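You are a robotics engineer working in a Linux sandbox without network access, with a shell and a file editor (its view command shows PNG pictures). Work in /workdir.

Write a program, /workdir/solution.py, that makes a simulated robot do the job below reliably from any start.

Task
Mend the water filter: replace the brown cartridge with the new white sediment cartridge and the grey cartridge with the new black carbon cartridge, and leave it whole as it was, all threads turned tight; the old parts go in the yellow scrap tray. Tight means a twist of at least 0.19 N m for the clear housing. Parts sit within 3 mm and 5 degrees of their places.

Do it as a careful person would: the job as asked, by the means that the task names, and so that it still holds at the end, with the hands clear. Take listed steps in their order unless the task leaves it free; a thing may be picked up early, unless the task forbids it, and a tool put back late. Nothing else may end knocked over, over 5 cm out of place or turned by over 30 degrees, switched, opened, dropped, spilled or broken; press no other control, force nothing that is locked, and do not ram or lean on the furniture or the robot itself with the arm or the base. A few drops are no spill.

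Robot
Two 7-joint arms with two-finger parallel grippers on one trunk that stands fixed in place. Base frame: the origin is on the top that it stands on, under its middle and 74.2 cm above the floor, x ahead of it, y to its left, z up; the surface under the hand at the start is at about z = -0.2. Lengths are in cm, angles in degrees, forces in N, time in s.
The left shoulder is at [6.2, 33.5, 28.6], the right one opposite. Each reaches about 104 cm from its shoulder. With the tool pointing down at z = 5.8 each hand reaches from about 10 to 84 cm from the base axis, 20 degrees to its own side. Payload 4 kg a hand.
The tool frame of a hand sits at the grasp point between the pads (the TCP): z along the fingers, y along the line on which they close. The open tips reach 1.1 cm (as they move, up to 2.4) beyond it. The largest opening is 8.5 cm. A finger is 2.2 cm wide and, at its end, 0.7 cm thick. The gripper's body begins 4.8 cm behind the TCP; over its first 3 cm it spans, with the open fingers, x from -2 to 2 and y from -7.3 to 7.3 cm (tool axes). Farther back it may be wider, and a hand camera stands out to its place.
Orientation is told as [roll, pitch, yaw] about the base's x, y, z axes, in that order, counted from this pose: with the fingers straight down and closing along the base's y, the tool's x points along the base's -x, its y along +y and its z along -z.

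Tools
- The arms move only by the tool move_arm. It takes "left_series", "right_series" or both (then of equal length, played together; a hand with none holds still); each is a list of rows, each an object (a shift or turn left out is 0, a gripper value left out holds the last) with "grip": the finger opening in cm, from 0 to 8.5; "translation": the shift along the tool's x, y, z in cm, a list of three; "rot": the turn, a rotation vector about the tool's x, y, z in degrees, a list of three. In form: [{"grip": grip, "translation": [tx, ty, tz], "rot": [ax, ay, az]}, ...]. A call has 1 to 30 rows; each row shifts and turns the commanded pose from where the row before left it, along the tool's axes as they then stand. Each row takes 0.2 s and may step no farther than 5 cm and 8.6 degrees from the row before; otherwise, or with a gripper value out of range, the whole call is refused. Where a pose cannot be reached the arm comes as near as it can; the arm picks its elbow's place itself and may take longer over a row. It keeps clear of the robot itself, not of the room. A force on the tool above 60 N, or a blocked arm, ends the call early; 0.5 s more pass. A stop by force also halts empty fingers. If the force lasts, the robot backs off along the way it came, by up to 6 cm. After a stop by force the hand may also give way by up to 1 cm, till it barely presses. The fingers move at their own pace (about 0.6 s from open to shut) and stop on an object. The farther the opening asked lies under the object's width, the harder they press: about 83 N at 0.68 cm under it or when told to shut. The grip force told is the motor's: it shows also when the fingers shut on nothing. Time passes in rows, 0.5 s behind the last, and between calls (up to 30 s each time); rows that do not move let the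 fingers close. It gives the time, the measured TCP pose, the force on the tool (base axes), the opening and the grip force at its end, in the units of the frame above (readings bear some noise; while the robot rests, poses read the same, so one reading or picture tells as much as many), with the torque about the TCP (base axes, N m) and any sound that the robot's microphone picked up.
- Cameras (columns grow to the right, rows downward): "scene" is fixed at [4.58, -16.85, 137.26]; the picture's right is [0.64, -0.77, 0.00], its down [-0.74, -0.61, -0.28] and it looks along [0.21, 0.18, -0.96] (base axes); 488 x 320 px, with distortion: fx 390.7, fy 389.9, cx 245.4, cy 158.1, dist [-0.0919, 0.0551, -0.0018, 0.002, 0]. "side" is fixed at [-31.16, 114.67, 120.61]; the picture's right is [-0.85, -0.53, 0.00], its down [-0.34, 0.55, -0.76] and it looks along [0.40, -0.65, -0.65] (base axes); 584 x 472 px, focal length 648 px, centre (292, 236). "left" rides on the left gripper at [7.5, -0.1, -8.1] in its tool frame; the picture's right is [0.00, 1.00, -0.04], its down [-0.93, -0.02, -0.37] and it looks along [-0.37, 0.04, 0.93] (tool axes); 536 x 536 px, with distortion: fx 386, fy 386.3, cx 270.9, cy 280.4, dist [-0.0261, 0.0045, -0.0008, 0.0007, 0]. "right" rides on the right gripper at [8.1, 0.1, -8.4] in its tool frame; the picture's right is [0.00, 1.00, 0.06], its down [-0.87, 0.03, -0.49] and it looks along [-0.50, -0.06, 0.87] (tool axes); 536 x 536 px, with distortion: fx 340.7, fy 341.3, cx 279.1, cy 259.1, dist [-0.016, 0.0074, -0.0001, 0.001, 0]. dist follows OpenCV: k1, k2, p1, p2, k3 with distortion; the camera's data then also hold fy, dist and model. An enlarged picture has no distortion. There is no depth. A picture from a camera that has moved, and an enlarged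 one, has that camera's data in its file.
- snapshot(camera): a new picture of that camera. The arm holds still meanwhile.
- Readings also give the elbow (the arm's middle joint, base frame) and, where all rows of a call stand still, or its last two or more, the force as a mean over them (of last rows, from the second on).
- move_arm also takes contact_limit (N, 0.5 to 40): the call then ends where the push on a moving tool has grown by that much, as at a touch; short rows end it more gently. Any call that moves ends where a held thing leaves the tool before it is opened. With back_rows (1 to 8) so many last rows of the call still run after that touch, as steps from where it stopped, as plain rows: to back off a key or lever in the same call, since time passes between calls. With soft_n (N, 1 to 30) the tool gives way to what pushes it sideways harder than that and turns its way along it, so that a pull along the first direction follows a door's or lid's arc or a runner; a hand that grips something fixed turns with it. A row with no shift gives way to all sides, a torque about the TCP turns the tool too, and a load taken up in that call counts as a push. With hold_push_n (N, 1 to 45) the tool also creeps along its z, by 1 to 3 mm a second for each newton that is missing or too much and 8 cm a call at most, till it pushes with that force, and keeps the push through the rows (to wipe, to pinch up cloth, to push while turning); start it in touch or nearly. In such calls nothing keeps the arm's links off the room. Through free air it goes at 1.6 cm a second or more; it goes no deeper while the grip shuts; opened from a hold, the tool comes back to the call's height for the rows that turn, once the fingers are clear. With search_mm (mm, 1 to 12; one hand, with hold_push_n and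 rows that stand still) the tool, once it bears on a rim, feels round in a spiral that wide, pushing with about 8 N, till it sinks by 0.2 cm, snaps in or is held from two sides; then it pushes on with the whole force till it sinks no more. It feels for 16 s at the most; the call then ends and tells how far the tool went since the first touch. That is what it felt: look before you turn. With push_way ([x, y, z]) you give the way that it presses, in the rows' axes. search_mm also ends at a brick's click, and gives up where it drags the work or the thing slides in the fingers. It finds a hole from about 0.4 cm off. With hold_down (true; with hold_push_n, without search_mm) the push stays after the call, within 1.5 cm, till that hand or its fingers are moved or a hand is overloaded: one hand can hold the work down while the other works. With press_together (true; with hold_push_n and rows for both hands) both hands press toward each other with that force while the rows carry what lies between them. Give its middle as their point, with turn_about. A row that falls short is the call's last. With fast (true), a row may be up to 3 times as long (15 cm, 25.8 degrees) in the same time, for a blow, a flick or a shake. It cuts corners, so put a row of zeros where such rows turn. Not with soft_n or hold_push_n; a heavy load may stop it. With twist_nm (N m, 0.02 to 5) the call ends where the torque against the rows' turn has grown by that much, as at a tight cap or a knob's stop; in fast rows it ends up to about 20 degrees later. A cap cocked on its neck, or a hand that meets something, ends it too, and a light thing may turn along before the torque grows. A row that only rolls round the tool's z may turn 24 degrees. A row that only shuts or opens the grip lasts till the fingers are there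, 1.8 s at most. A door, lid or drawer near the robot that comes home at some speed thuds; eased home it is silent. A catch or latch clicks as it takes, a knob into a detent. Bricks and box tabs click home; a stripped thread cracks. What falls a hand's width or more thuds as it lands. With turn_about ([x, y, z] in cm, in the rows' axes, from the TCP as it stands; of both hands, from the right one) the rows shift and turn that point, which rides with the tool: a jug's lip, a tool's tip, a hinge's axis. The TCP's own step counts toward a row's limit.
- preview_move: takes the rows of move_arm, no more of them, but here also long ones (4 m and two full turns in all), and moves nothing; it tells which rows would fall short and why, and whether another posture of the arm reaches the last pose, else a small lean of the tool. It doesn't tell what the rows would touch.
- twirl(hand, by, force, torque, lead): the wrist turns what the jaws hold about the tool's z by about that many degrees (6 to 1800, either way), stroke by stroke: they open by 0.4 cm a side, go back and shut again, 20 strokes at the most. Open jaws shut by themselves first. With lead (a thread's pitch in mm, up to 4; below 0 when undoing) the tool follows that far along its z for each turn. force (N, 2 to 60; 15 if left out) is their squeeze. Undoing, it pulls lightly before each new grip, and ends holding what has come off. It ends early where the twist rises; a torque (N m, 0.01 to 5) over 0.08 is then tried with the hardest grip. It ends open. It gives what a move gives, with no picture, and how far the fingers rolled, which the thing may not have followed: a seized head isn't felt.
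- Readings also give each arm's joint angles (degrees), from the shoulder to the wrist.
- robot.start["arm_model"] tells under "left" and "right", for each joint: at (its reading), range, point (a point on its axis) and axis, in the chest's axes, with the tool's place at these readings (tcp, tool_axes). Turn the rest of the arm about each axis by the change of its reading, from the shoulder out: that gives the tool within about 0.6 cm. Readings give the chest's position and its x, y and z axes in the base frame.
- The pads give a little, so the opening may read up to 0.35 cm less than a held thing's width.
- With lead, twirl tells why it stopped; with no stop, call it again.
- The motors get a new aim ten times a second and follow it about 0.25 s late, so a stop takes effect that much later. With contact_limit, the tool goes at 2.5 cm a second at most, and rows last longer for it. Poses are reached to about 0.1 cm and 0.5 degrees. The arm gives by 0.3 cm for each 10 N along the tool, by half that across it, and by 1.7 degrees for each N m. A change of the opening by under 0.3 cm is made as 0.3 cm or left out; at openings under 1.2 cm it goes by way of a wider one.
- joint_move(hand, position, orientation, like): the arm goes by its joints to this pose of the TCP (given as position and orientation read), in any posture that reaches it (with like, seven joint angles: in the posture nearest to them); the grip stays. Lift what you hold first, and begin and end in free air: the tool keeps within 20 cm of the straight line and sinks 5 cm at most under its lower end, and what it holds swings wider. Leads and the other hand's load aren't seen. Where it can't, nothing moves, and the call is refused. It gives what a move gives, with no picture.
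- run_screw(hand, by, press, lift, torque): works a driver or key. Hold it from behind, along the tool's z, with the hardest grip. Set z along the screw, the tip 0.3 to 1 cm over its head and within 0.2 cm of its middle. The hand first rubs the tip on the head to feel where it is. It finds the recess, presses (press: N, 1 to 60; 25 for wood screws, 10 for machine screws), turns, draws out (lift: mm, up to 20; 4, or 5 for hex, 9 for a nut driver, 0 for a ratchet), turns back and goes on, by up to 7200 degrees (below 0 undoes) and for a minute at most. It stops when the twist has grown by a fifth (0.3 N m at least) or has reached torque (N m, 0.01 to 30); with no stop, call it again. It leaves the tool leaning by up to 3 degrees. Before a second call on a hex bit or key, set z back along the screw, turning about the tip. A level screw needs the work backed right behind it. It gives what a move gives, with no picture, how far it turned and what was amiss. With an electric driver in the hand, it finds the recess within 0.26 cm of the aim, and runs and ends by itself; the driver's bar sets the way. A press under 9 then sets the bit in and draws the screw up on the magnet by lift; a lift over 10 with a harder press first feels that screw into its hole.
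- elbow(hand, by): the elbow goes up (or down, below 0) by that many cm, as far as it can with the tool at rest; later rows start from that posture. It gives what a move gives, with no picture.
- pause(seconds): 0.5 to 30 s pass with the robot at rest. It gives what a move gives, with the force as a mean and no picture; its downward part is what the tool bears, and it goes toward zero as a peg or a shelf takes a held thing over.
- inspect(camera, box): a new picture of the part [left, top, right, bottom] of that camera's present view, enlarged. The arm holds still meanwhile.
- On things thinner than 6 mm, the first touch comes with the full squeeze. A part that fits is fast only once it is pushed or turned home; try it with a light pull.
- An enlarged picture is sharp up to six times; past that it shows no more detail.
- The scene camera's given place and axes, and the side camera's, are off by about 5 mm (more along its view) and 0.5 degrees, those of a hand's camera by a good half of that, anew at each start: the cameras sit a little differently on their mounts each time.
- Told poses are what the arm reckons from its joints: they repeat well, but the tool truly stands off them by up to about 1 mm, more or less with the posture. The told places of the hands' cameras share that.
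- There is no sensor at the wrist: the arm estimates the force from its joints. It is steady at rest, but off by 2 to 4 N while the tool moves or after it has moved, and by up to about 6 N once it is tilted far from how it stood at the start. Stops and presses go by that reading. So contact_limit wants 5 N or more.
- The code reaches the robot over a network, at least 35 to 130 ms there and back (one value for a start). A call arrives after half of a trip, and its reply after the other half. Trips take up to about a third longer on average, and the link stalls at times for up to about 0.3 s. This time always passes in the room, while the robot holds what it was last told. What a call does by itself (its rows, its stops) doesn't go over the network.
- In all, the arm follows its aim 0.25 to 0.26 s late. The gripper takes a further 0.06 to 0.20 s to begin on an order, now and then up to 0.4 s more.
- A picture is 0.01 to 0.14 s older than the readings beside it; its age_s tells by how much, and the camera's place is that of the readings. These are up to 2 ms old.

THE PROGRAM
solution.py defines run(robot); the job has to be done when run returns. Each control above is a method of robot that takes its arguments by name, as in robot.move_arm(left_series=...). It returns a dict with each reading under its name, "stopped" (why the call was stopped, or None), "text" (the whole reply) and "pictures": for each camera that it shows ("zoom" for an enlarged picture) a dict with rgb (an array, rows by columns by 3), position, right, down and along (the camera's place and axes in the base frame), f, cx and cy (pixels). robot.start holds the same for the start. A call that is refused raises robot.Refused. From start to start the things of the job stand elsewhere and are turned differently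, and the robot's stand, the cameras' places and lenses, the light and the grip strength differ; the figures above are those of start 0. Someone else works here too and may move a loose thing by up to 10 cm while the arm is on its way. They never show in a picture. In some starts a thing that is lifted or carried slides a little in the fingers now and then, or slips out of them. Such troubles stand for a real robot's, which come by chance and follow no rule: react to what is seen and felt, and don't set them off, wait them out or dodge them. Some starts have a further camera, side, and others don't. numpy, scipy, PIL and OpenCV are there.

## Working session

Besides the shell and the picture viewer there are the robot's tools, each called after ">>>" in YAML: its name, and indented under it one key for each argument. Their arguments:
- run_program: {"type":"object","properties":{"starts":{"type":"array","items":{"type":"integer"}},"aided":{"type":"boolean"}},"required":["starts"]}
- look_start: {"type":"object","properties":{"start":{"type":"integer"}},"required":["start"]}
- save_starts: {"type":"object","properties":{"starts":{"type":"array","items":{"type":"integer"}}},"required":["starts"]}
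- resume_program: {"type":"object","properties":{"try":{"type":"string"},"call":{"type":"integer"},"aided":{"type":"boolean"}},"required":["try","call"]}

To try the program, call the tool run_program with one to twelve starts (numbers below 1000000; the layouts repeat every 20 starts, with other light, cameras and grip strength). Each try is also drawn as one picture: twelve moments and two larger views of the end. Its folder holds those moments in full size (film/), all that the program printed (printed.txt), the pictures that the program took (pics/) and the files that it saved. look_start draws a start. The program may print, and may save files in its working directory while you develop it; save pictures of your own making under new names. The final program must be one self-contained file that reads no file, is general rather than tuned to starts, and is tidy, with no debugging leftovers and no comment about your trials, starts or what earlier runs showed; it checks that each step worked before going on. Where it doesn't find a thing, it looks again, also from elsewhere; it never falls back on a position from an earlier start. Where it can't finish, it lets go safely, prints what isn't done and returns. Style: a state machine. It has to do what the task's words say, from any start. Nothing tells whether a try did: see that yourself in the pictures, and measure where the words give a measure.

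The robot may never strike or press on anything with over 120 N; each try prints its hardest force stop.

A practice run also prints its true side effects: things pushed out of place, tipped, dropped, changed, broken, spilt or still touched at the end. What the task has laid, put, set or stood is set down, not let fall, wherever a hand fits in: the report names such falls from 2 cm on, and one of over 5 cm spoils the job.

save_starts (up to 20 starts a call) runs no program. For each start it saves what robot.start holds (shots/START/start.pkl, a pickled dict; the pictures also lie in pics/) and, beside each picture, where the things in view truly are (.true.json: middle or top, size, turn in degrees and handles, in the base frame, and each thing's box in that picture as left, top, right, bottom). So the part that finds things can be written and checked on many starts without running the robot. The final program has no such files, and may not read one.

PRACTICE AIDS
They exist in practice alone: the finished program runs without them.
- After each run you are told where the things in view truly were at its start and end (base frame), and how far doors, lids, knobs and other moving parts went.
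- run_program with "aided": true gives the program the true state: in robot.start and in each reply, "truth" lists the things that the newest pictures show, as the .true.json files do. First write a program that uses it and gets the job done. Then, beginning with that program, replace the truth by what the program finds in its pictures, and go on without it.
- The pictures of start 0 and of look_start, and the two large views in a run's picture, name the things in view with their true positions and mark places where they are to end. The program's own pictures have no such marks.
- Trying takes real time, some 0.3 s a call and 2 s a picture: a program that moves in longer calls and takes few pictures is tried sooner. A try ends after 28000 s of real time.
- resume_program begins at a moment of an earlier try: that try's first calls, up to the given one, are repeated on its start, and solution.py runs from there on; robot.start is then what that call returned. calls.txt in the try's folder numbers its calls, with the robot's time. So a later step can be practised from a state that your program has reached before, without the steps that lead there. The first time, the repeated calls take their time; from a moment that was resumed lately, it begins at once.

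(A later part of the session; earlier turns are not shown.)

>>> run_program:
  starts: [3000,3021,3042,3003,3026,3047,3009,3030,3058,3015,3033,3057]

```text
start 3000: the program ran to its end; ended at 1411 s after 569 calls; force stops 0; side effects: none; picture: runs/031_start3000/film.png
truly, at the start (base frame, cm): white sediment cartridge middle [32.7, 34.4, 5.2], turned -34.0 degrees; black carbon cartridge middle [51.3, 29.2, 4.2], turned -144.0 degrees; blue end cap middle [36.8, 7.7, 14.2], turned -87.0 degrees; clear housing middle [36.8, 7.7, 10.5], turned 164.0 degrees; blue end cap middle [37.3, -2.5, 14.2], turned -87.0 degrees; clear housing middle [37.3, -2.5, 10.4], turned -18.0 degrees; brown cartridge middle [36.8, 7.7, 8.9], turned -87.0 degrees; grey cartridge middle [37.3, -2.5, 8.9], turned -87.0 degrees; scrap top [30.2, -20.8, 1.2], turned 71.0 degrees; water filter leaflet middle [55.3, 0.5, 13.1], turned -94.0 degrees; water filter base middle [37.1, 1.5, 7.7], turned -87.0 degrees; yellow scrap tray middle [30.2, -20.8, 2.0], turned 71.0 degrees; grey board middle [30.7, 3.5, 0.3], turned -94.0 degrees
truly, at the end (base frame, cm): white sediment cartridge middle [37.0, 7.7, 8.9], turned -79.0 degrees; black carbon cartridge middle [37.5, -2.5, 8.9], turned 111.0 degrees; blue end cap middle [36.9, 7.8, 14.2], turned -162.0 degrees; clear housing middle [36.9, 7.8, 10.3], turned 22.0 degrees; blue end cap middle [37.5, -2.4, 14.2], turned -162.0 degrees; clear housing middle [37.5, -2.4, 10.3], turned 43.0 degrees; brown cartridge middle [25.9, -22.5, 5.6], turned -157.0 degrees; grey cartridge middle [34.6, -19.1, 5.6], turned -143.0 degrees; scrap top [30.3, -20.7, 1.2], turned 71.0 degrees
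The filter has its new cartridges and is closed tight; the old ones are in the tray.

start 3021: the program ran to its end; ended at 1405 s after 596 calls; force stops 0; side effects: none; picture: runs/031_start3021/film.png
truly, at the start (base frame, cm): white sediment cartridge middle [27.1, 4.6, 5.3], turned 62.0 degrees; black carbon cartridge middle [26.5, 25.9, 4.3], turned -172.0 degrees; blue end cap middle [35.5, -5.6, 15.0], turned -95.0 degrees; clear housing middle [35.5, -5.6, 10.9], turned 18.0 degrees; blue end cap middle [34.6, -16.4, 15.0], turned -95.0 degrees; clear housing middle [34.6, -16.4, 10.8], turned -50.0 degrees; brown cartridge middle [35.5, -5.6, 9.2], turned -95.0 degrees; grey cartridge middle [34.6, -16.4, 9.2], turned -95.0 degrees; scrap top [27.3, -38.5, 0.9], turned 87.0 degrees; water filter leaflet middle [56.5, -11.4, 12.8], turned -93.0 degrees; water filter base middle [35.0, -12.1, 7.9], turned -95.0 degrees; yellow scrap tray middle [27.3, -38.5, 1.8], turned 87.0 degrees; grey board middle [29.6, -11.8, 0.1], turned -93.0 degrees
truly, at the end (base frame, cm): white sediment cartridge middle [35.8, -6.1, 9.2], turned 93.0 degrees; black carbon cartridge middle [35.0, -17.0, 9.2], turned 85.0 degrees; blue end cap middle [35.9, -6.1, 15.0], turned -112.0 degrees; clear housing middle [35.9, -6.1, 10.8], turned -118.0 degrees; blue end cap middle [34.9, -16.9, 15.0], turned -11.0 degrees; clear housing middle [34.9, -16.9, 10.8], turned -177.0 degrees; brown cartridge middle [31.0, -42.1, 5.6], turned -174.0 degrees; grey cartridge middle [31.2, -35.9, 5.6], turned -139.0 degrees; scrap top [27.4, -38.9, 0.9], turned 87.0 degrees; yellow scrap tray middle [27.4, -38.9, 1.8], turned 87.0 degrees
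The filter has its new cartridges and is closed tight; the old ones are in the tray.

start 3042: the program ran to its end; ended at 1372 s after 548 calls; force stops 0; side effects: none; picture: runs/031_start3042/film.png
truly, at the start (base frame, cm): white sediment cartridge middle [49.9, 30.6, 4.7], turned -167.0 degrees; black carbon cartridge middle [38.3, 20.8, 5.7], turned 11.0 degrees; blue end cap middle [39.9, -0.8, 15.4], turned -87.0 degrees; clear housing middle [39.9, -0.8, 11.2], turned -87.0 degrees; blue end cap middle [40.5, -11.7, 15.4], turned -87.0 degrees; clear housing middle [40.5, -11.7, 11.2], turned -45.0 degrees; brown cartridge middle [39.9, -0.8, 9.6], turned -87.0 degrees; grey cartridge middle [40.5, -11.7, 9.6], turned -87.0 degrees; scrap top [33.8, -33.2, 1.3], turned 97.0 degrees; yellow scrap tray middle [33.8, -33.2, 2.3], turned 97.0 degrees; water filter base middle [40.3, -7.4, 8.4], turned -87.0 degrees; water filter leaflet middle [59.9, -6.9, 13.2], turned -86.0 degrees; grey board middle [33.5, -8.0, 0.4], turned -86.0 degrees
truly, at the end (base frame, cm): white sediment cartridge middle [40.2, -0.7, 9.6], turned 148.0 degrees; black carbon cartridge middle [40.6, -11.8, 9.6], turned -10.0 degrees; blue end cap middle [40.1, -0.8, 15.4], turned -123.0 degrees; clear housing middle [40.1, -0.8, 11.2], turned 158.0 degrees; blue end cap middle [40.6, -11.7, 15.4], turned 68.0 degrees; clear housing middle [40.6, -11.7, 11.2], turned -162.0 degrees; brown cartridge middle [37.9, -35.9, 6.1], turned -165.0 degrees; grey cartridge middle [29.3, -30.3, 6.1], turned -63.0 degrees; scrap top [33.8, -33.2, 1.3], turned 97.0 degrees; yellow scrap tray middle [33.8, -33.2, 2.3], turned 97.0 degrees
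truly, parts that move: red gift box left inner wall turns from 90 (shut) to 0 (open) degrees: -0 at the start, -0 to -0 on the way, -0 at the end; red gift box left lid wing turns from 90 (shut) to 0 (open) degrees: 0 at the start, 0 to 0 on the way, 0 at the end; red gift box left wall top turns from 90 (shut) to 0 (open) degrees: -0 at the start, -0 to -0 on the way, -0 at the end; red gift box left back ear turns from 90 (shut) to 0 (open) degrees: 0 at the start, 0 to 0 on the way, 0 at the end; red gift box left outer wall turns from 90 (shut) to 0 (open) degrees: -0 at the start, -0 to -0 on the way, -0 at the end
The filter has its new cartridges and is closed tight; the old ones are in the tray.

start 3003: the program ran to its end; ended at 1539 s after 617 calls; force stops 0; side effects: none; picture: runs/031_start3003/film.png
truly, at the start (base frame, cm): white sediment cartridge middle [29.6, 15.2, 4.9], turned -73.0 degrees; black carbon cartridge middle [42.1, 26.1, 4.9], turned 143.0 degrees; blue end cap middle [36.6, -0.1, 14.0], turned -87.0 degrees; clear housing middle [36.6, -0.1, 10.3], turned 164.0 degrees; blue end cap middle [37.1, -10.3, 14.0], turned -87.0 degrees; clear housing middle [37.1, -10.3, 10.2], turned 135.0 degrees; brown cartridge middle [36.6, -0.1, 8.6], turned -87.0 degrees; grey cartridge middle [37.1, -10.3, 8.6], turned -87.0 degrees; scrap top [30.6, -32.4, 0.9], turned 94.0 degrees; water filter leaflet middle [57.1, 0.5, 12.8], turned -91.0 degrees; yellow scrap tray middle [30.6, -32.4, 1.8], turned 94.0 degrees; water filter base middle [36.9, -6.3, 7.4], turned -87.0 degrees; grey board middle [30.9, -4.1, 0.0], turned -89.0 degrees
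truly, at the end (base frame, cm): white sediment cartridge middle [36.8, -0.2, 8.6], turned -82.0 degrees; black carbon cartridge middle [37.4, -10.5, 8.6], turned 84.0 degrees; blue end cap middle [36.7, -0.3, 14.0], turned -116.0 degrees; clear housing middle [36.7, -0.3, 10.1], turned -174.0 degrees; blue end cap middle [37.3, -10.5, 14.0], turned 54.0 degrees; clear housing middle [37.3, -10.5, 10.1], turned 146.0 degrees; brown cartridge middle [34.2, -34.8, 5.3], turned -138.0 degrees; grey cartridge middle [27.0, -30.2, 5.3], turned 142.0 degrees; scrap top [30.7, -32.5, 0.9], turned 94.0 degrees; yellow scrap tray middle [30.7, -32.5, 1.8], turned 94.0 degrees
The filter has its new cartridges and is closed tight; the old ones are in the tray.

start 3026: the program ran to its end; ended at 1421 s after 598 calls; force stops 0; side effects: none; picture: runs/031_start3026/film.png
truly, at the start (base frame, cm): white sediment cartridge middle [34.2, 21.2, 5.5], turned 145.0 degrees; black carbon cartridge middle [56.6, 37.2, 1.7], turned 131.0 degrees; blue end cap middle [38.6, 6.9, 14.8], turned -90.0 degrees; clear housing middle [38.6, 6.9, 10.8], turned -90.0 degrees; blue end cap middle [38.6, -3.7, 14.8], turned -90.0 degrees; clear housing middle [38.6, -3.7, 10.8], turned -90.0 degrees; brown cartridge middle [38.6, 6.9, 9.3], turned -90.0 degrees; grey cartridge middle [38.6, -3.7, 9.3], turned -90.0 degrees; scrap top [31.2, -20.7, 1.3], turned 67.0 degrees; water filter base middle [38.6, 0.5, 8.0], turned -90.0 degrees; yellow scrap tray middle [31.2, -20.7, 2.1], turned 67.0 degrees; grey board middle [34.5, 2.1, 0.4], turned -96.0 degrees; water filter leaflet middle [60.8, 3.4, 13.2], turned -97.0 degrees
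truly, at the end (base frame, cm): white sediment cartridge middle [39.0, 6.7, 9.3], turned 124.0 degrees; black carbon cartridge middle [38.9, -3.9, 9.3], turned 96.0 degrees; blue end cap middle [38.9, 6.8, 14.8], turned -163.0 degrees; clear housing middle [38.9, 6.8, 10.8], turned 166.0 degrees; blue end cap middle [38.8, -3.7, 14.8], turned -177.0 degrees; clear housing middle [38.8, -3.7, 10.8], turned 168.0 degrees; brown cartridge middle [27.3, -22.1, 5.8], turned -145.0 degrees; grey cartridge middle [35.1, -19.4, 5.8], turned 162.0 degrees; scrap top [31.3, -20.8, 1.3], turned 67.0 degrees
The filter has its new cartridges and is closed tight; the old ones are in the tray.

start 3047: the program ran to its end; ended at 1526 s after 627 calls; force stops 0; side effects: none; picture: runs/031_start3047/film.png
truly, at the start (base frame, cm): white sediment cartridge middle [36.8, 25.1, 4.8], turned -82.0 degrees; black carbon cartridge middle [59.4, 20.0, 1.1], turned 81.0 degrees; blue end cap middle [37.4, -0.8, 14.1], turned -80.0 degrees; clear housing middle [37.4, -0.8, 10.1], turned -10.0 degrees; blue end cap middle [39.2, -11.1, 14.1], turned -80.0 degrees; clear housing middle [39.2, -11.1, 10.2], turned 52.0 degrees; brown cartridge middle [37.4, -0.8, 8.6], turned -80.0 degrees; grey cartridge middle [39.2, -11.1, 8.6], turned -80.0 degrees; scrap top [32.2, -29.3, 0.7], turned 77.0 degrees; water filter base middle [38.5, -7.0, 7.4], turned -80.0 degrees; yellow scrap tray middle [32.2, -29.3, 1.5], turned 77.0 degrees; grey board middle [35.0, -3.7, -0.2], turned -97.0 degrees; water filter leaflet middle [60.7, -7.4, 12.6], turned -99.0 degrees
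truly, at the end (base frame, cm): white sediment cartridge middle [37.7, -0.7, 8.6], turned -116.0 degrees; black carbon cartridge middle [39.5, -11.0, 8.6], turned 132.0 degrees; blue end cap middle [37.6, -0.7, 14.1], turned -102.0 degrees; clear housing middle [37.6, -0.7, 10.1], turned 41.0 degrees; blue end cap middle [39.4, -11.0, 14.1], turned -121.0 degrees; clear housing middle [39.4, -11.0, 10.1], turned 120.0 degrees; brown cartridge middle [29.4, -25.4, 5.2], turned -125.0 degrees; grey cartridge middle [34.9, -33.2, 5.2], turned -56.0 degrees; scrap top [32.3, -29.3, 0.7], turned 77.0 degrees; yellow scrap tray middle [32.3, -29.3, 1.5], turned 77.0 degrees
The filter has its new cartridges and is closed tight; the old ones are in the tray.

start 3009: the program ran to its end; ended at 1563 s after 628 calls; force stops 0; side effects: none; picture: runs/031_start3009/film.png
truly, at the start (base frame, cm): white sediment cartridge middle [36.8, 39.5, 1.6], turned 0.0 degrees; black carbon cartridge middle [45.1, 26.5, 5.4], turned -129.0 degrees; blue end cap middle [37.6, 7.3, 15.0], turned -85.0 degrees; clear housing middle [37.6, 7.3, 10.9], turned -36.0 degrees; blue end cap middle [38.5, -3.4, 15.0], turned -85.0 degrees; clear housing middle [38.5, -3.4, 10.9], turned -2.0 degrees; brown cartridge middle [37.6, 7.3, 9.3], turned -85.0 degrees; grey cartridge middle [38.5, -3.4, 9.3], turned -85.0 degrees; scrap top [32.0, -24.6, 1.2], turned 90.0 degrees; water filter leaflet middle [57.5, -3.4, 13.1], turned -91.0 degrees; yellow scrap tray middle [32.0, -24.6, 2.1], turned 90.0 degrees; water filter base middle [38.2, 0.9, 8.1], turned -85.0 degrees; grey board middle [32.2, 0.5, 0.3], turned -90.0 degrees
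truly, at the end (base frame, cm): white sediment cartridge middle [37.8, 7.3, 9.3], turned 123.0 degrees; black carbon cartridge middle [38.7, -3.6, 9.3], turned -161.0 degrees; blue end cap middle [37.8, 7.2, 15.0], turned -166.0 degrees; clear housing middle [37.8, 7.2, 10.9], turned -33.0 degrees; blue end cap middle [38.7, -3.5, 15.0], turned -170.0 degrees; clear housing middle [38.7, -3.5, 10.9], turned 4.0 degrees; brown cartridge middle [29.3, -22.2, 5.8], turned -109.0 degrees; grey cartridge middle [34.9, -27.0, 5.8], turned -76.0 degrees; scrap top [32.1, -24.7, 1.2], turned 90.0 degrees
The filter has its new cartridges and is closed tight; the old ones are in the tray.

start 3030: the program ran to its end; ended at 1504 s after 594 calls; force stops 0; side effects: none; picture: runs/031_start3030/film.png
truly, at the start (base frame, cm): white sediment cartridge middle [19.8, -2.6, 4.8], turned -137.0 degrees; black carbon cartridge middle [23.1, 11.6, 4.8], turned 44.0 degrees; blue end cap middle [42.9, 4.1, 14.1], turned 3.0 degrees; clear housing middle [42.9, 4.1, 10.0], turned 3.0 degrees; blue end cap middle [53.3, 4.8, 14.1], turned 3.0 degrees; clear housing middle [53.3, 4.8, 10.0], turned 3.0 degrees; brown cartridge middle [42.9, 4.1, 8.6], turned 3.0 degrees; grey cartridge middle [53.3, 4.8, 8.6], turned 3.0 degrees; scrap top [75.5, -3.6, 0.7], turned -22.0 degrees; water filter leaflet middle [51.5, 24.5, 12.5], turned -8.0 degrees; water filter base middle [49.2, 4.5, 7.3], turned 3.0 degrees; grey board middle [49.9, -1.9, -0.2], turned -7.0 degrees
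truly, at the end (base frame, cm): white sediment cartridge middle [42.9, 4.5, 8.6], turned -165.0 degrees; black carbon cartridge middle [53.5, 5.2, 8.6], turned -7.0 degrees; blue end cap middle [43.0, 4.5, 14.1], turned -127.0 degrees; clear housing middle [43.0, 4.5, 10.0], turned -77.0 degrees; blue end cap middle [53.4, 5.1, 14.1], turned -117.0 degrees; clear housing middle [53.4, 5.1, 10.0], turned 64.0 degrees; brown cartridge middle [73.7, 0.9, 5.2], turned 63.0 degrees; grey cartridge middle [77.3, -7.6, 5.2], turned 24.0 degrees; scrap top [75.5, -3.4, 0.7], turned -22.0 degrees; water filter leaflet middle [51.5, 24.5, 12.5], turned -8.0 degrees; water filter base middle [49.3, 4.9, 7.3], turned 4.0 degrees
The filter has its new cartridges and is closed tight; the old ones are in the tray.

start 3058: the program ran to its end; ended at 3279 s after 1246 calls; force stops 0; side effects: none; picture: runs/031_start3058/film.png
truly, at the start (base frame, cm): white sediment cartridge middle [42.4, 29.3, 5.7], turned -113.0 degrees; black carbon cartridge middle [34.0, 42.8, 4.7], turned 18.0 degrees; blue end cap middle [37.9, 7.2, 16.0], turned -98.0 degrees; clear housing middle [37.9, 7.2, 11.6], turned -98.0 degrees; blue end cap middle [36.3, -4.2, 16.0], turned -98.0 degrees; clear housing middle [36.3, -4.2, 11.8], turned 151.0 degrees; brown cartridge middle [37.9, 7.2, 9.9], turned -98.0 degrees; grey cartridge middle [36.3, -4.2, 9.9], turned -98.0 degrees; scrap top [29.6, -23.7, 1.1], turned 88.0 degrees; water filter base middle [36.9, 0.3, 8.6], turned -98.0 degrees; water filter leaflet middle [56.5, -0.3, 13.0], turned -93.0 degrees; yellow scrap tray middle [29.6, -23.7, 1.9], turned 88.0 degrees; grey board middle [30.5, 2.1,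 0.2], turned -92.0 degrees
truly, at the end (base frame, cm): white sediment cartridge middle [38.1, 7.4, 9.9], turned -170.0 degrees; black carbon cartridge middle [36.4, -4.2, 9.9], turned -47.0 degrees; blue end cap middle [38.0, 7.4, 16.0], turned -60.0 degrees; clear housing middle [38.0, 7.4, 11.6], turned 173.0 degrees; blue end cap middle [36.4, -4.1, 16.0], turned -119.0 degrees; clear housing middle [36.4, -4.1, 11.6], turned -104.0 degrees; brown cartridge middle [26.2, -20.6, 6.1], turned -137.0 degrees; grey cartridge middle [32.9, -26.5, 6.1], turned 167.0 degrees; scrap top [29.7, -23.6, 1.1], turned 88.0 degrees
UNSCREW: the clear housing slipped out of the fingers
FIND: the clear housing is not in sight
FIND: the robot refused a call (it found no way there; nothing moved)
FIND: the robot refused a call (it found no way there; nothing moved)
FIND: the robot refused a call (it found no way there; nothing moved)
FIND: the robot refused a call (it found no way there; nothing moved)
FIND: the robot refused a call (it found no way there; nothing moved)
FIND: the robot refused a call (it found no way there; nothing moved)
FIND: the robot refused a call (it found no way there; nothing moved)
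FIND: the robot refused a call (it found no way there; nothing moved)
FIND: the robot refused a call (it found no way there; nothing moved)
FIND: the robot refused a call (it found no way there; nothing moved)
FIND: the clear housing is not in sight
FIND: the clear housing is not in sight
FIND: the robot refused a call (it found no way there; nothing moved)
FIND: the clear housing is not in sight
FIND: the clear housing is not in sight
UNSCREW: the housing does not turn
FIT: the clear housing slipped out of the fingers
FIT: there is no room to turn the housing
The filter has its new cartridges and is closed tight; the old ones are in the tray.

start 3015: the program ran to its end; ended at 1473 s after 571 calls; force stops 0; side effects: none; picture: runs/031_start3015/film.png
truly, at the start (base frame, cm): white sediment cartridge middle [33.4, 24.6, 5.7], turned -130.0 degrees; black carbon cartridge middle [44.4, 24.0, 5.7], turned -137.0 degrees; blue end cap middle [40.3, 3.6, 15.8], turned -70.0 degrees; clear housing middle [40.3, 3.6, 11.6], turned 139.0 degrees; blue end cap middle [44.2, -7.1, 15.8], turned -70.0 degrees; clear housing middle [44.2, -7.1, 11.4], turned -70.0 degrees; brown cartridge middle [40.3, 3.6, 9.8], turned -70.0 degrees; grey cartridge middle [44.2, -7.1, 9.8], turned -70.0 degrees; scrap top [35.8, -23.0, 1.1], turned 164.0 degrees; yellow scrap tray middle [35.8, -23.0, 2.0], turned 164.0 degrees; water filter leaflet middle [62.6, 4.1, 13.0], turned -87.0 degrees; water filter base middle [42.6, -2.8, 8.5], turned -70.0 degrees; grey board middle [35.8, 0.2, 0.2], turned -87.0 degrees
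truly, at the end (base frame, cm): white sediment cartridge middle [42.0, 3.5, 9.8], turned -168.0 degrees; black carbon cartridge middle [45.0, -7.5, 9.8], turned -178.0 degrees; blue end cap middle [41.9, 3.6, 15.8], turned 45.0 degrees; clear housing middle [41.9, 3.6, 11.4], turned 111.0 degrees; blue end cap middle [44.9, -7.5, 15.8], turned 173.0 degrees; clear housing middle [44.9, -7.5, 11.4], turned -39.0 degrees; brown cartridge middle [33.7, -19.8, 6.1], turned -96.0 degrees; grey cartridge middle [37.7, -26.6, 6.1], turned 65.0 degrees; scrap top [35.7, -23.2, 1.1], turned 164.0 degrees; red gift box left inner wall middle [12.6, -76.3, -0.1], turned to -0.0 degrees (shut 90.0, open 0.0)
truly, parts that move: red gift box left inner wall turns from 90 (shut) to 0 (open) degrees: -0 at the start, -0 to -0 on the way, -0 at the end
The filter has its new cartridges and is closed tight; the old ones are in the tray.

start 3033: the program ran to its end; ended at 1400 s after 588 calls; force stops 0; side effects: none; picture: runs/031_start3033/film.png
truly, at the start (base frame, cm): white sediment cartridge middle [38.6, 28.0, 5.1], turned 83.0 degrees; black carbon cartridge middle [31.2, 20.8, 5.1], turned -127.0 degrees; blue end cap middle [34.2, 5.6, 14.1], turned -90.0 degrees; clear housing middle [34.2, 5.6, 10.2], turned -90.0 degrees; blue end cap middle [34.3, -4.5, 14.1], turned -90.0 degrees; clear housing middle [34.3, -4.5, 10.2], turned -90.0 degrees; brown cartridge middle [34.2, 5.6, 8.8], turned -90.0 degrees; grey cartridge middle [34.3, -4.5, 8.8], turned -90.0 degrees; scrap top [27.8, -23.8, 1.1], turned 97.0 degrees; water filter leaflet middle [53.0, -2.8, 13.0], turned -90.0 degrees; yellow scrap tray middle [27.8, -23.8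, 1.9], turned 97.0 degrees; water filter base middle [34.3, -0.5, 7.6], turned -90.0 degrees; grey board middle [27.9, -0.4, 0.2], turned -92.0 degrees
truly, at the end (base frame, cm): white sediment cartridge middle [35.0, 5.2, 8.8], turned 49.0 degrees; black carbon cartridge middle [35.2, -5.1, 8.8], turned -164.0 degrees; blue end cap middle [35.1, 5.2, 14.1], turned -15.0 degrees; clear housing middle [35.1, 5.2, 10.2], turned 119.0 degrees; blue end cap middle [35.2, -5.0, 14.1], turned -45.0 degrees; clear housing middle [35.2, -5.0, 10.2], turned 104.0 degrees; brown cartridge middle [32.1, -21.1, 5.5], turned -130.0 degrees; grey cartridge middle [25.2, -27.5, 5.5], turned -131.0 degrees; scrap top [28.7, -24.3, 1.1], turned 97.0 degrees
FIT: the blue end cap is not where it was
The filter has its new cartridges and is closed tight; the old ones are in the tray.

start 3057: the program ran to its end; ended at 1403 s after 559 calls; force stops 0; side effects: none; picture: runs/031_start3057/film.png
truly, at the start (base frame, cm): white sediment cartridge middle [29.3, 24.3, 4.6], turned -64.0 degrees; black carbon cartridge middle [44.0, 20.4, 4.6], turned -7.0 degrees; blue end cap middle [39.4, 1.3, 14.0], turned -87.0 degrees; clear housing middle [39.4, 1.3, 9.9], turned -87.0 degrees; blue end cap middle [39.9, -9.2, 14.0], turned -87.0 degrees; clear housing middle [39.9, -9.2, 9.9], turned -87.0 degrees; brown cartridge middle [39.4, 1.3, 8.4], turned -87.0 degrees; grey cartridge middle [39.9, -9.2, 8.4], turned -87.0 degrees; scrap top [38.6, -29.1, 0.5], turned 96.0 degrees; water filter leaflet middle [61.8, -1.6, 12.4], turned -87.0 degrees; water filter base middle [39.7, -5.0, 7.2], turned -87.0 degrees; grey board middle [35.8, -1.7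, -0.4], turned -86.0 degrees; yellow scrap tray middle [38.6, -29.1, 1.3], turned 96.0 degrees
truly, at the end (base frame, cm): white sediment cartridge middle [39.5, 1.4, 8.4], turned -84.0 degrees; black carbon cartridge middle [40.1, -9.2, 8.4], turned -28.0 degrees; blue end cap middle [39.6, 1.4, 14.0], turned -123.0 degrees; clear housing middle [39.6, 1.4, 9.9], turned 28.0 degrees; blue end cap middle [40.1, -9.1, 14.0], turned -41.0 degrees; clear housing middle [40.1, -9.1, 9.9], turned 28.0 degrees; brown cartridge middle [42.2, -31.9, 5.0], turned -121.0 degrees; grey cartridge middle [34.6, -26.2, 5.0], turned -67.0 degrees; scrap top [38.7, -29.0, 0.5], turned 96.0 degrees
truly, parts that move: red gift box left lid wing turns from 90 (shut) to 0 (open) degrees: 0 at the start, 0 to 0 on the way, 0 at the end; red gift box left back ear turns from 90 (shut) to 0 (open) degrees: 0 at the start, 0 to 0 on the way, 0 at the end; red gift box left inner wall turns from 90 (shut) to 0 (open) degrees: -0 at the start, -0 to -0 on the way, -0 at the end
The filter has its new cartridges and is closed tight; the old ones are in the tray.
```

```bash
cd /workdir && cat tight.py | head -60; echo ----; ls runs/031_start3058; wc -l runs/031_start3058/calls.txt
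```

```text
import re,sys,glob
for f in sorted(glob.glob(f'/workdir/runs/{sys.argv[1]}*/log.txt')):
    out=[];on=False;last={}
    for l in open(f):
        if l.startswith('=='):
            if on: out.append((round(tot),stops))
            on='TIGHTEN' in l; tot=0; stops=[]
        m=re.match(r'\d+ t\d+ \S+ (\w) \d+ (\{.*?\})? ?\[.*?\] \[.*?, .*?, (.*?)\].*Tz (\S+)',l)
        if m:
            y=float(m[3])
            if on and m[2] and 'twist' in m[2]:
                tot+=(last[m[1]]-y+90)%360-90
                if 'torque grew' in l: stops.append((round(tot,1),float(m[4])))
            last[m[1]]=y
    print(f.split('/')[-2],*out)
----
calls.txt
film
film.png
pics
printed.txt
solution.py
1235 runs/031_start3058/calls.txt
```

View /workdir/runs/031_start3058/film.png

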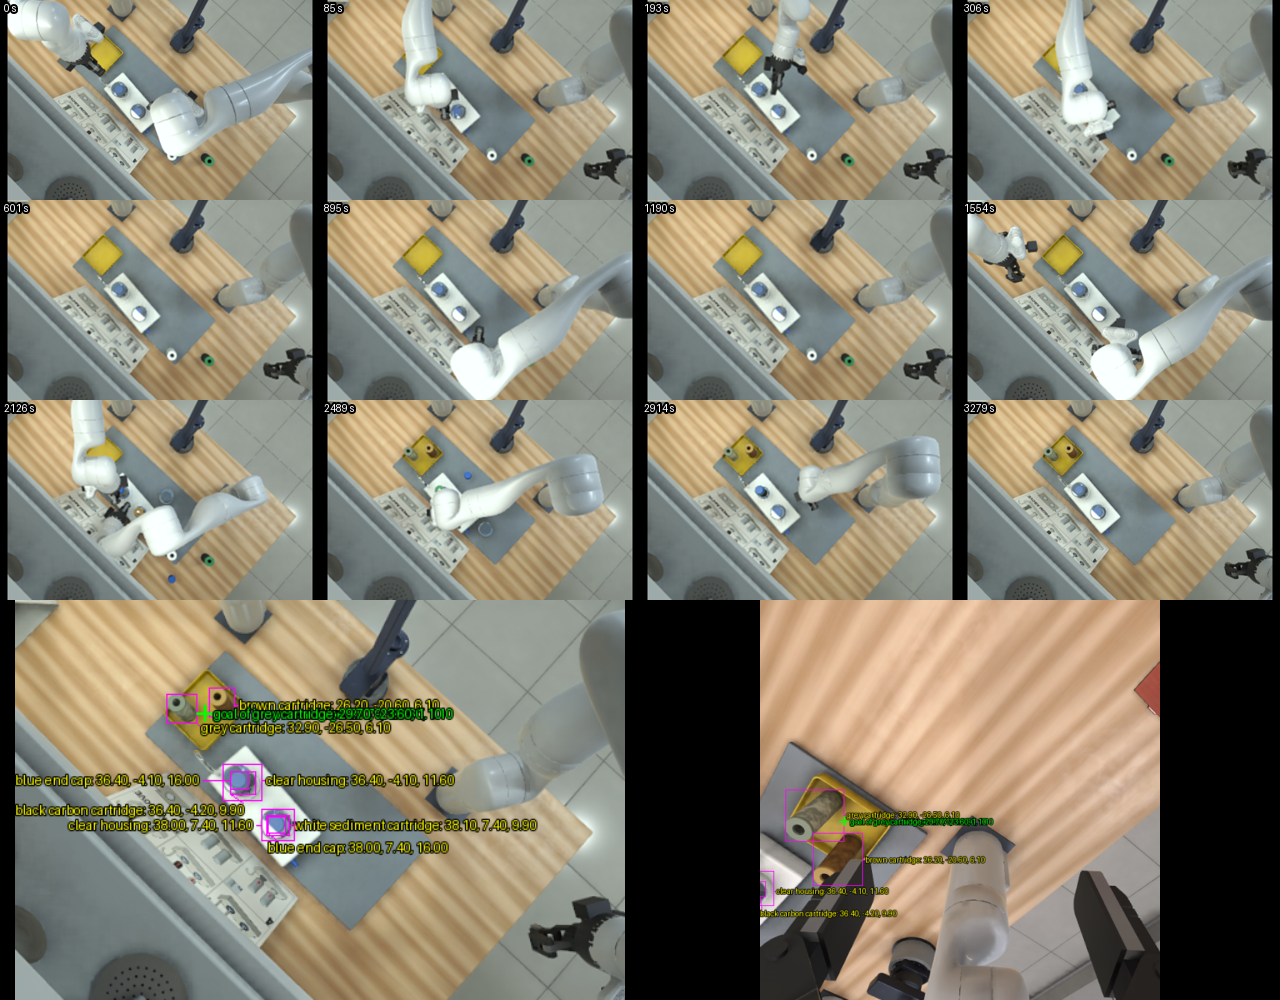

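```bash
cd /workdir && head -5 runs/031_start3058/calls.txt | cut -c1-260; echo ...; awk 'NR>=55 && NR<=200' runs/031_start3058/calls.txt | cut -c1-170
```

```text
1 1.8 s joint_move
2 1.9 s snapshot
3 7.3 s joint_move
4 7.4 s snapshot
5 12.8 s joint_move
...
55 153.4 s snapshot
56 155.4 s joint_move
57 155.5 s snapshot
58 163.5 s joint_move
59 163.6 s snapshot
60 173.3 s joint_move
61 174.2 s move_arm
62 177.2 s joint_move
63 180.3 s joint_move
64 180.4 s snapshot
65 182.9 s joint_move
66 183.1 s snapshot
67 186.2 s move_arm
68 189.7 s joint_move
69 193.2 s joint_move
70 199.8 s move_arm
71 200.8 s move_arm
72 203.6 s move_arm
73 204.6 s move_arm
74 207.6 s joint_move
75 210.4 s joint_move
76 210.5 s snapshot
77 216.6 s joint_move
78 217.8 s move_arm
79 217.9 s snapshot
80 218.9 s move_arm
81 219.9 s move_arm
82 222.9 s move_arm
83 224.1 s move_arm
84 227.1 s move_arm
85 228.4 s move_arm
86 231.4 s move_arm
87 232.3 s move_arm
88 233.5 s move_arm
89 236.5 s move_arm
90 238.0 s move_arm
91 241.0 s move_arm
92 241.8 s move_arm
93 242.8 s move_arm
94 245.8 s move_arm
95 247.4 s move_arm
96 250.5 s move_arm
97 251.3 s move_arm
98 252.5 s move_arm
99 255.6 s move_arm
100 256.8 s move_arm
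101 259.8 s move_arm
102 260.6 s move_arm
103 261.8 s move_arm
104 265.0 s move_arm
105 266.2 s move_arm
106 269.3 s move_arm
107 270.1 s move_arm
108 271.3 s move_arm
109 274.3 s move_arm
110 277.3 s move_arm
111 279.0 s move_arm
112 280.1 s pause
113 282.9 s joint_move
114 285.8 s joint_move
115 288.2 s move_arm
116 289.0 s move_arm
117 290.4 s move_arm
118 296.1 s joint_move
119 296.3 s snapshot
120 298.5 s joint_move
121 298.6 s snapshot
122 306.2 s joint_move
123 306.5 s snapshot
124 313.3 s joint_move
125 313.4 s snapshot
126 320.9 s joint_move
127 321.0 s snapshot
128 326.4 s joint_move
129 326.5 s snapshot
130 331.8 s joint_move
131 331.9 s snapshot
132 337.3 s joint_move
133 337.4 s snapshot
134 344.6 s joint_move
135 344.8 s snapshot
136 350.1 s joint_move
137 350.2 s snapshot
138 355.6 s joint_move
139 355.7 s snapshot
140 361.1 s joint_move
141 361.2 s snapshot
142 361.3 s snapshot
143 378.2 s joint_move
144 379.4 s move_arm
145 381.3 s joint_move
146 381.4 s snapshot
147 388.2 s joint_move
148 388.4 s snapshot
149 390.9 s joint_move
150 391.0 s snapshot
151 405.6 s joint_move
152 406.4 s move_arm
153 411.3 s joint_move
154 416.2 s joint_move
155 416.3 s snapshot
156 419.5 s joint_move
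157 419.6 s snapshot
158 423.1 s joint_move
159 423.2 s snapshot
160 434.6 s move_arm
161 435.9 s joint_move
162 436.1 s snapshot
163 442.9 s joint_move
164 443.0 s snapshot
165 446.5 s joint_move
166 446.6 s snapshot
167 457.4 s joint_move
168 462.1 s joint_move
169 466.8 s joint_move
170 467.7 s move_arm
171 471.9 s joint_move
172 476.6 s joint_move
173 476.7 s snapshot
174 479.7 s joint_move
175 482.5 s joint_move
176 485.9 s joint_move
177 489.4 s joint_move
178 489.5 s snapshot
179 495.2 s joint_move
180 498.5 s joint_move
181 498.6 s snapshot
182 500.5 s joint_move
183 500.6 s snapshot
184 508.6 s joint_move
185 512.7 s joint_move
186 512.8 s snapshot
187 522.0 s joint_move
188 526.5 s joint_move
189 526.6 s snapshot
190 531.2 s joint_move
191 532.9 s joint_move
192 533.0 s snapshot
193 538.4 s joint_move
194 538.5 s snapshot
195 547.6 s joint_move
196 547.8 s snapshot
197 553.0 s joint_move
198 554.4 s joint_move
199 554.5 s snapshot
200 559.0 s joint_move
```

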